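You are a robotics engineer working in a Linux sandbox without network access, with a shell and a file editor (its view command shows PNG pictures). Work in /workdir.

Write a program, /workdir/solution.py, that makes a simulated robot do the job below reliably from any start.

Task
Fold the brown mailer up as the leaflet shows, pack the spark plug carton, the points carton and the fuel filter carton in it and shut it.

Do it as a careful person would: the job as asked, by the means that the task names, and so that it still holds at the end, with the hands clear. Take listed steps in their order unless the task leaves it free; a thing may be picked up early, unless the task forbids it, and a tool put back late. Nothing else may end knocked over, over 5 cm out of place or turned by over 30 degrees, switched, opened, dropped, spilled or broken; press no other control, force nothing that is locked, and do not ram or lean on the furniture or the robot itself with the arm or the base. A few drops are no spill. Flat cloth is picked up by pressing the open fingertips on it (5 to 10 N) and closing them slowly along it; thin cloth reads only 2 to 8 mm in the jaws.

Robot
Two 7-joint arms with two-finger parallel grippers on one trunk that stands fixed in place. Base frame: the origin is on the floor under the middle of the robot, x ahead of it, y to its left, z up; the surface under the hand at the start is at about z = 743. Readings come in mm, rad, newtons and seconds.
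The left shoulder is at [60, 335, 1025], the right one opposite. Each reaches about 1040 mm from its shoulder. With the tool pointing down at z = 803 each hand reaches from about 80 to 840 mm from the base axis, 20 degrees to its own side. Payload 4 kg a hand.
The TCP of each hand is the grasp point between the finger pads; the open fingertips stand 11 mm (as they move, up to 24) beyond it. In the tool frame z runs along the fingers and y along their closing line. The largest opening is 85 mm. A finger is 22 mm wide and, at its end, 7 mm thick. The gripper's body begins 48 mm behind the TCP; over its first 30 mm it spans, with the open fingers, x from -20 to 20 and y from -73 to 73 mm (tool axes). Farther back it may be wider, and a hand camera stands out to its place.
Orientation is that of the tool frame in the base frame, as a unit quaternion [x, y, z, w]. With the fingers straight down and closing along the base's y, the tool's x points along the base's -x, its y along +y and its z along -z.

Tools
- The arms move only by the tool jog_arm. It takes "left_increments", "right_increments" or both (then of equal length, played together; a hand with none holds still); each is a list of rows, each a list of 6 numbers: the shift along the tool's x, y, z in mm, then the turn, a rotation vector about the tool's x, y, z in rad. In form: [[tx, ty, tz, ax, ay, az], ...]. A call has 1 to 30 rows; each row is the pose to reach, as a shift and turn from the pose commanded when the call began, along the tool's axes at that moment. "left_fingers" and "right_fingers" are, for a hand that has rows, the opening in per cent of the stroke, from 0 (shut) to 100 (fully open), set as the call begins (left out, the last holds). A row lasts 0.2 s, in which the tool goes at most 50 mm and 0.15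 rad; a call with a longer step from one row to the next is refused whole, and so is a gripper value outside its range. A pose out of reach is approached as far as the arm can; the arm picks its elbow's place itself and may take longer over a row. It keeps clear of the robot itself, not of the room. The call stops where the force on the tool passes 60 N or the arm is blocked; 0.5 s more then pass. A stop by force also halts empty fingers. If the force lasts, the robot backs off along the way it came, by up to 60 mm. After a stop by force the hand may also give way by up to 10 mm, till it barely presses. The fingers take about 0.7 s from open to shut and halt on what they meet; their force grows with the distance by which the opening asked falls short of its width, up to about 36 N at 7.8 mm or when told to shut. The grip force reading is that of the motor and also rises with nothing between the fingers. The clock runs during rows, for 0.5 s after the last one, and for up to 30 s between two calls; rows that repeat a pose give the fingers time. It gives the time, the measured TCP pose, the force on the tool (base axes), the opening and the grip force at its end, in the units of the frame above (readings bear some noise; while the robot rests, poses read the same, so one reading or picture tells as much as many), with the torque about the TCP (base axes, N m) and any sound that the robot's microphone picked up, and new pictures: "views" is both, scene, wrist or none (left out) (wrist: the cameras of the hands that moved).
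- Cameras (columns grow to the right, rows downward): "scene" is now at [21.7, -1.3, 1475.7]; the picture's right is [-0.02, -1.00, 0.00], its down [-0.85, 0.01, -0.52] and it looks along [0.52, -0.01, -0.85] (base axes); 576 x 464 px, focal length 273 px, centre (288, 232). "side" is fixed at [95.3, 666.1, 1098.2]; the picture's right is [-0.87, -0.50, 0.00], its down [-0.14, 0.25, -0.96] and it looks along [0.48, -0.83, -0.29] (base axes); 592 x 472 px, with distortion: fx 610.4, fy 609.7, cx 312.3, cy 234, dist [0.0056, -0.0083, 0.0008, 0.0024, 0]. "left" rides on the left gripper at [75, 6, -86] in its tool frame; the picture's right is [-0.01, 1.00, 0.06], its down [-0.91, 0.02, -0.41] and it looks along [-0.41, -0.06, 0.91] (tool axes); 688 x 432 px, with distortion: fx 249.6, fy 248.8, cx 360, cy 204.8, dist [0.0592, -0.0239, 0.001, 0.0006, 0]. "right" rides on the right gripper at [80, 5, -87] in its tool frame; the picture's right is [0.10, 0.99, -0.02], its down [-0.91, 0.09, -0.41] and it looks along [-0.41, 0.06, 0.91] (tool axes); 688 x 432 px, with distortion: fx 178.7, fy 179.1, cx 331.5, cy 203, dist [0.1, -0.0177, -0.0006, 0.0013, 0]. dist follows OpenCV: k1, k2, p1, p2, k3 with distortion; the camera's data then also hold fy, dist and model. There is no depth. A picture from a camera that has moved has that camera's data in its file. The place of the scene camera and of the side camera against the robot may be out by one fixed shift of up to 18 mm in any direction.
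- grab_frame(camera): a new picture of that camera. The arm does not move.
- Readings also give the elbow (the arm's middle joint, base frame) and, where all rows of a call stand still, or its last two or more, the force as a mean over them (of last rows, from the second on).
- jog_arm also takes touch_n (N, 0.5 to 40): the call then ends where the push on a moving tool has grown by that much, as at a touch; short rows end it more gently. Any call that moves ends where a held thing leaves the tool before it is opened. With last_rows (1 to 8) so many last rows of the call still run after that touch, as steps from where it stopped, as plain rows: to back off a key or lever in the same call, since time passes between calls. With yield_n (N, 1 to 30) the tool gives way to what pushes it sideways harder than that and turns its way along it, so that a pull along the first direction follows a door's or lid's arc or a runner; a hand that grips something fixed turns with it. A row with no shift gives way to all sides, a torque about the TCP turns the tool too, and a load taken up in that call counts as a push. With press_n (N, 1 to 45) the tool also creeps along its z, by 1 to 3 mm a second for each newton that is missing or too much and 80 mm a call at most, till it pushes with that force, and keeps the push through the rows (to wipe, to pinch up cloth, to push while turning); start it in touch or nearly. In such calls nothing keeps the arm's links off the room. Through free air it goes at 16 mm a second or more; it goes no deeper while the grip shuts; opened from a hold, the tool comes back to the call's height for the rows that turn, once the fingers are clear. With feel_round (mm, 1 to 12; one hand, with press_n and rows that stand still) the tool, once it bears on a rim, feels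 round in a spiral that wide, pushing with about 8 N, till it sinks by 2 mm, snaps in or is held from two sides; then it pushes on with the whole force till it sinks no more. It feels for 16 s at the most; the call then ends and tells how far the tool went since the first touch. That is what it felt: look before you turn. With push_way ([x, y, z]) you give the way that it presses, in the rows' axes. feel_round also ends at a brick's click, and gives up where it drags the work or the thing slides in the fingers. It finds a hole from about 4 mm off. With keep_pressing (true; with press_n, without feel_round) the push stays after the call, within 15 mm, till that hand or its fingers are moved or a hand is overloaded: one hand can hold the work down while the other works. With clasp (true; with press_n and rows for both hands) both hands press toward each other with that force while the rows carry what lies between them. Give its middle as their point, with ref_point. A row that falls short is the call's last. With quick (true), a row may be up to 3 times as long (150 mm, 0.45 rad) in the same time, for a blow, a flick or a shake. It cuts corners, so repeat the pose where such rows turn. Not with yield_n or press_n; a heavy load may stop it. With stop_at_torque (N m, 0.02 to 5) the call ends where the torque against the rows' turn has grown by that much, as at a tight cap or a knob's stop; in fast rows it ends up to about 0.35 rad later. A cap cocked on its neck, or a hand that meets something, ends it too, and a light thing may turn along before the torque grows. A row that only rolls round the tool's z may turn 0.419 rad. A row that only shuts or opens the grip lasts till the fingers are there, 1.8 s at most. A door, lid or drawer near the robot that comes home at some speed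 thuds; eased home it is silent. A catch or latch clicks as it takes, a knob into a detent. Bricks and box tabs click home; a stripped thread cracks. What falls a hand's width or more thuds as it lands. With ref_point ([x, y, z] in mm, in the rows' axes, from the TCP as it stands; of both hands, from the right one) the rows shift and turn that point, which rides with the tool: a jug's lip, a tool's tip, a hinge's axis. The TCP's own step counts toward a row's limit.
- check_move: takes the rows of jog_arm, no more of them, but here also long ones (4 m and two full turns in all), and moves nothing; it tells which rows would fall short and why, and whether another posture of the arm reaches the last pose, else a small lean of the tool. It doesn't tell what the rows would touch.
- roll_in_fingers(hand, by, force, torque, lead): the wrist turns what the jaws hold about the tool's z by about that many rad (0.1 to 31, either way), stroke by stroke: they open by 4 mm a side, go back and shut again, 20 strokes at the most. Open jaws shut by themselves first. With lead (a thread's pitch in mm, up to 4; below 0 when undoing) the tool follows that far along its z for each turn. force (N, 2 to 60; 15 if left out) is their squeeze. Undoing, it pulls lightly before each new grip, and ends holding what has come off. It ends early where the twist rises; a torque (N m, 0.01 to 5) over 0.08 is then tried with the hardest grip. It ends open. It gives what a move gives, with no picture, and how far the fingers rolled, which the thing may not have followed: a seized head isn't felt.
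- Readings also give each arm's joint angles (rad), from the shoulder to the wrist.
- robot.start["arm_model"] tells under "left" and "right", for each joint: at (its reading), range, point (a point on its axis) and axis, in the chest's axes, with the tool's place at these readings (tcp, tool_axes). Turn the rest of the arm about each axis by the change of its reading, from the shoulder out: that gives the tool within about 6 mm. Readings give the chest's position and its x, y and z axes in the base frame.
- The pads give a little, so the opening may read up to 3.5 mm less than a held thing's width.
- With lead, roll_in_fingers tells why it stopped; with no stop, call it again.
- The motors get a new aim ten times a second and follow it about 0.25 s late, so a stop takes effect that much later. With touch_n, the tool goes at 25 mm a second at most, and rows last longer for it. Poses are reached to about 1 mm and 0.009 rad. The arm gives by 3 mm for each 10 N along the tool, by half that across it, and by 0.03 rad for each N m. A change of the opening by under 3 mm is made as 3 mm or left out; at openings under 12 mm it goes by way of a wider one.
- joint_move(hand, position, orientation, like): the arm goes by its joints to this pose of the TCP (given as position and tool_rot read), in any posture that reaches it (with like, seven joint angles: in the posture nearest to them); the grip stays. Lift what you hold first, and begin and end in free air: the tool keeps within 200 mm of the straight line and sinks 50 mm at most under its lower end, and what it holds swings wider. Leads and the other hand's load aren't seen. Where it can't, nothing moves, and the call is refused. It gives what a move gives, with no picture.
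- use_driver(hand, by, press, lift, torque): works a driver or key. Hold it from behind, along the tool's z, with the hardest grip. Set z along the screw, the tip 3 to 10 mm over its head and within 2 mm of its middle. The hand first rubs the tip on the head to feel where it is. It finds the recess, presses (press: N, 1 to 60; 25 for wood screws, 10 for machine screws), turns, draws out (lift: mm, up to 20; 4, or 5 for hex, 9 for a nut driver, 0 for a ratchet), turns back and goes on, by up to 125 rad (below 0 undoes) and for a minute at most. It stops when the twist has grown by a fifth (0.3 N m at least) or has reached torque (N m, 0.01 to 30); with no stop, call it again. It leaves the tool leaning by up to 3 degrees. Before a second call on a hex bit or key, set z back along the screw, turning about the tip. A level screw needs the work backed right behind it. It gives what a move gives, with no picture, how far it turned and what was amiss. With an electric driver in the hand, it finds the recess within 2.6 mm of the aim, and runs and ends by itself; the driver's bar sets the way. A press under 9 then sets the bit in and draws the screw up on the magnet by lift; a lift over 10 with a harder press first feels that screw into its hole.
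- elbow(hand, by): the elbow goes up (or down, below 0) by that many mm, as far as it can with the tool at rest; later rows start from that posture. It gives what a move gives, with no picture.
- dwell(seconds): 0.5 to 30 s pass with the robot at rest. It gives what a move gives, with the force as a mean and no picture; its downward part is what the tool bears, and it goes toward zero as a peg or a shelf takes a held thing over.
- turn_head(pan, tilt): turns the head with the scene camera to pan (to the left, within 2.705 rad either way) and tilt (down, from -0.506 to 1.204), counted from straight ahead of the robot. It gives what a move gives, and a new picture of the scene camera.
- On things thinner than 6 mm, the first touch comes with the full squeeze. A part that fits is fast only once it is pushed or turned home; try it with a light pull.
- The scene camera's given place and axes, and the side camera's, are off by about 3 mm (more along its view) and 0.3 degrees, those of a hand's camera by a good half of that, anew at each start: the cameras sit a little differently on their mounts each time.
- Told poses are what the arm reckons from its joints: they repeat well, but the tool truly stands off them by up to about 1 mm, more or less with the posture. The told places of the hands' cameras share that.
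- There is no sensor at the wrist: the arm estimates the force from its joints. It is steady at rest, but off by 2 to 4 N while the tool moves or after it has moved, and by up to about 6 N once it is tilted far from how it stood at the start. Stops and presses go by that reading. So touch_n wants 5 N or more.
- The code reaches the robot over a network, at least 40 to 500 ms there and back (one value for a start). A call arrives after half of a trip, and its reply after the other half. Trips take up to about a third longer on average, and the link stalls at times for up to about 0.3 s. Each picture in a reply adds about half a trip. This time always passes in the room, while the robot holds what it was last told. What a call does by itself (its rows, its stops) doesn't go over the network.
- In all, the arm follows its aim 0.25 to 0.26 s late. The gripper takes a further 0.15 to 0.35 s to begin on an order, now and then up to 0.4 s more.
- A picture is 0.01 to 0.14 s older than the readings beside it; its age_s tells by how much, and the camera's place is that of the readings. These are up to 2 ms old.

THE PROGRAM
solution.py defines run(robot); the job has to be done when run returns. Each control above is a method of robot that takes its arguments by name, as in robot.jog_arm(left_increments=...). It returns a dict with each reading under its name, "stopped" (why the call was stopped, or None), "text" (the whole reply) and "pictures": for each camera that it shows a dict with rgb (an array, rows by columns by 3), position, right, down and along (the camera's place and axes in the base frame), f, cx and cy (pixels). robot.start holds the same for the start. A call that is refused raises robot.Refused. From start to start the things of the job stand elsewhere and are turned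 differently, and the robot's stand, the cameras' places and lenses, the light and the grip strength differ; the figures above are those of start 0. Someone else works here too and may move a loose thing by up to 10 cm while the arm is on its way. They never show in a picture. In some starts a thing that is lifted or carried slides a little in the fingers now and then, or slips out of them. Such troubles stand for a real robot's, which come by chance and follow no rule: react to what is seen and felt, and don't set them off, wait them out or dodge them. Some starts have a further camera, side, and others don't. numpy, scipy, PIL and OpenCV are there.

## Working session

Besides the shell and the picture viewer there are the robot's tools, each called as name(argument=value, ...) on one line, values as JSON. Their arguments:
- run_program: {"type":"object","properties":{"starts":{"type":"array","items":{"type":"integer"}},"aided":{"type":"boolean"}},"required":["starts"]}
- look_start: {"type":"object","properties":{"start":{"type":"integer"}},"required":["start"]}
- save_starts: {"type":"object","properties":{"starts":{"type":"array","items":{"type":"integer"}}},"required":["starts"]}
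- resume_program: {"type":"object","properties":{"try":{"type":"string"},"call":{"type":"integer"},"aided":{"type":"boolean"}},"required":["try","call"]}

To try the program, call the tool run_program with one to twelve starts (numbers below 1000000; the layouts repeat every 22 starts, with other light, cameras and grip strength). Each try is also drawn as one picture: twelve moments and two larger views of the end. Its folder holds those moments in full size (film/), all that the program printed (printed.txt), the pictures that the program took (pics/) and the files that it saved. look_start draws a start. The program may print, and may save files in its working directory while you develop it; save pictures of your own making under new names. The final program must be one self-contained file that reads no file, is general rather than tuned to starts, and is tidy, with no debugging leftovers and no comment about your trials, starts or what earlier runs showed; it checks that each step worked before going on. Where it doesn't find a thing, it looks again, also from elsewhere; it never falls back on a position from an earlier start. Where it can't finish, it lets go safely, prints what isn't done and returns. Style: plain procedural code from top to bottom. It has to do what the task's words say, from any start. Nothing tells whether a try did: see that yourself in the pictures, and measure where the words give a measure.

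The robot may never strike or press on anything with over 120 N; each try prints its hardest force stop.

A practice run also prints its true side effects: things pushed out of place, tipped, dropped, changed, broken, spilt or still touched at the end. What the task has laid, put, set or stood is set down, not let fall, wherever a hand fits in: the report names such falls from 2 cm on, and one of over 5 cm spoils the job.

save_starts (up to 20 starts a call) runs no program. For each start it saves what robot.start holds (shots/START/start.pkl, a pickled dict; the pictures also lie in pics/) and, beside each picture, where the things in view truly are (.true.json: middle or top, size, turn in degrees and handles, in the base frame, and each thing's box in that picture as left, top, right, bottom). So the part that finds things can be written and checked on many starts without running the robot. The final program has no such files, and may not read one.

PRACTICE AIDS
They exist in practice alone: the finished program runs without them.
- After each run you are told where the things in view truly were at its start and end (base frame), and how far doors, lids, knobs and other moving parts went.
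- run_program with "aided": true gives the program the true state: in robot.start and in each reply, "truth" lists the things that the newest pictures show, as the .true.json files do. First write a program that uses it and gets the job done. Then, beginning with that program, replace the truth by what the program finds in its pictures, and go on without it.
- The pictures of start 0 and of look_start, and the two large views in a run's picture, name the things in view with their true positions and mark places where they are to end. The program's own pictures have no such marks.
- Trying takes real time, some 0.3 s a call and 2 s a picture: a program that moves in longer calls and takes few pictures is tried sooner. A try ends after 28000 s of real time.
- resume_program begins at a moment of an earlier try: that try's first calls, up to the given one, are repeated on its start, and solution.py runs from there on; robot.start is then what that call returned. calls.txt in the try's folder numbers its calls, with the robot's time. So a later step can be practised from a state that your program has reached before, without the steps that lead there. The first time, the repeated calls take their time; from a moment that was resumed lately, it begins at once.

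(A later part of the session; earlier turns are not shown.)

View /workdir/w/ends_067_068.png

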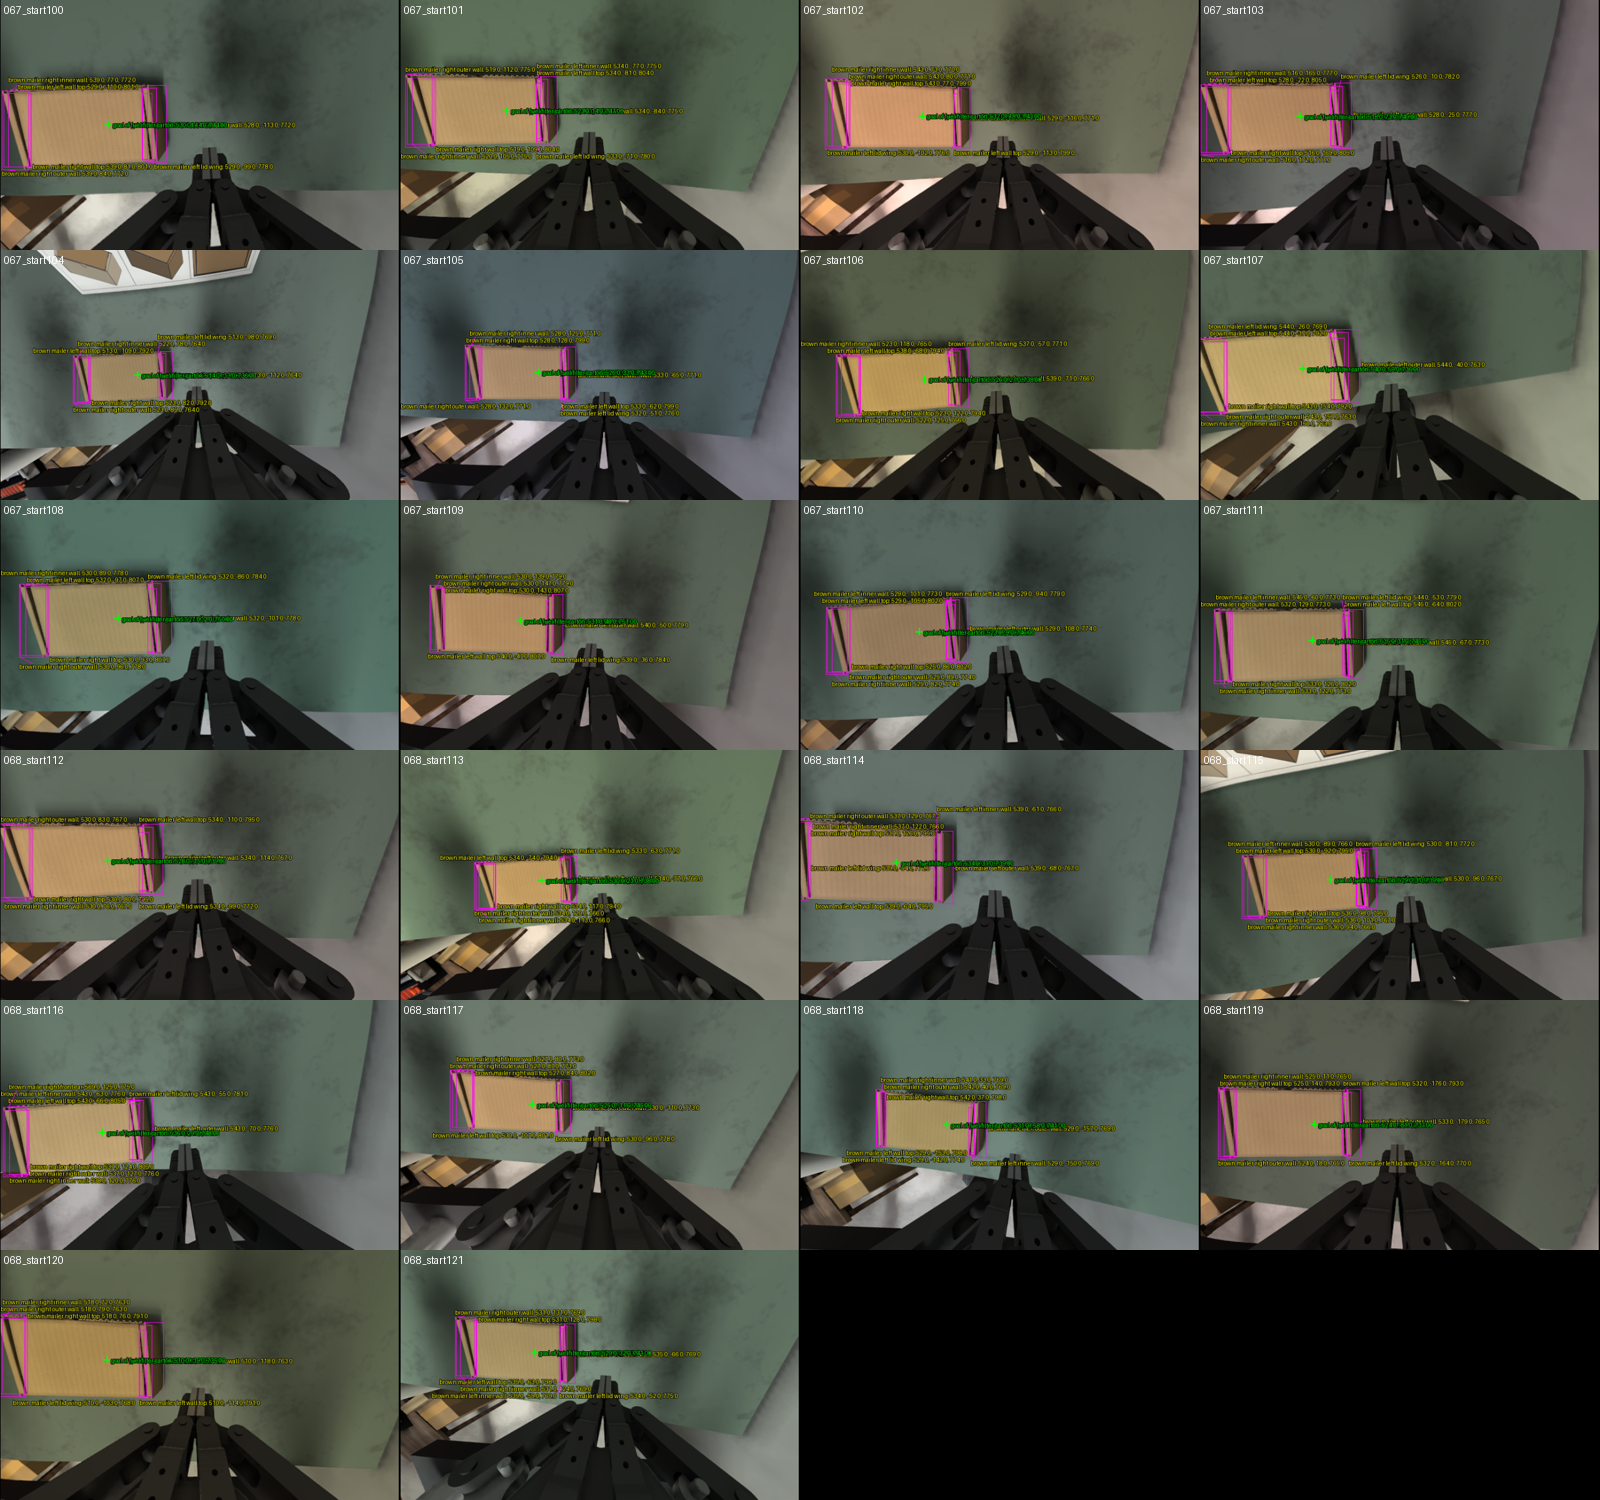

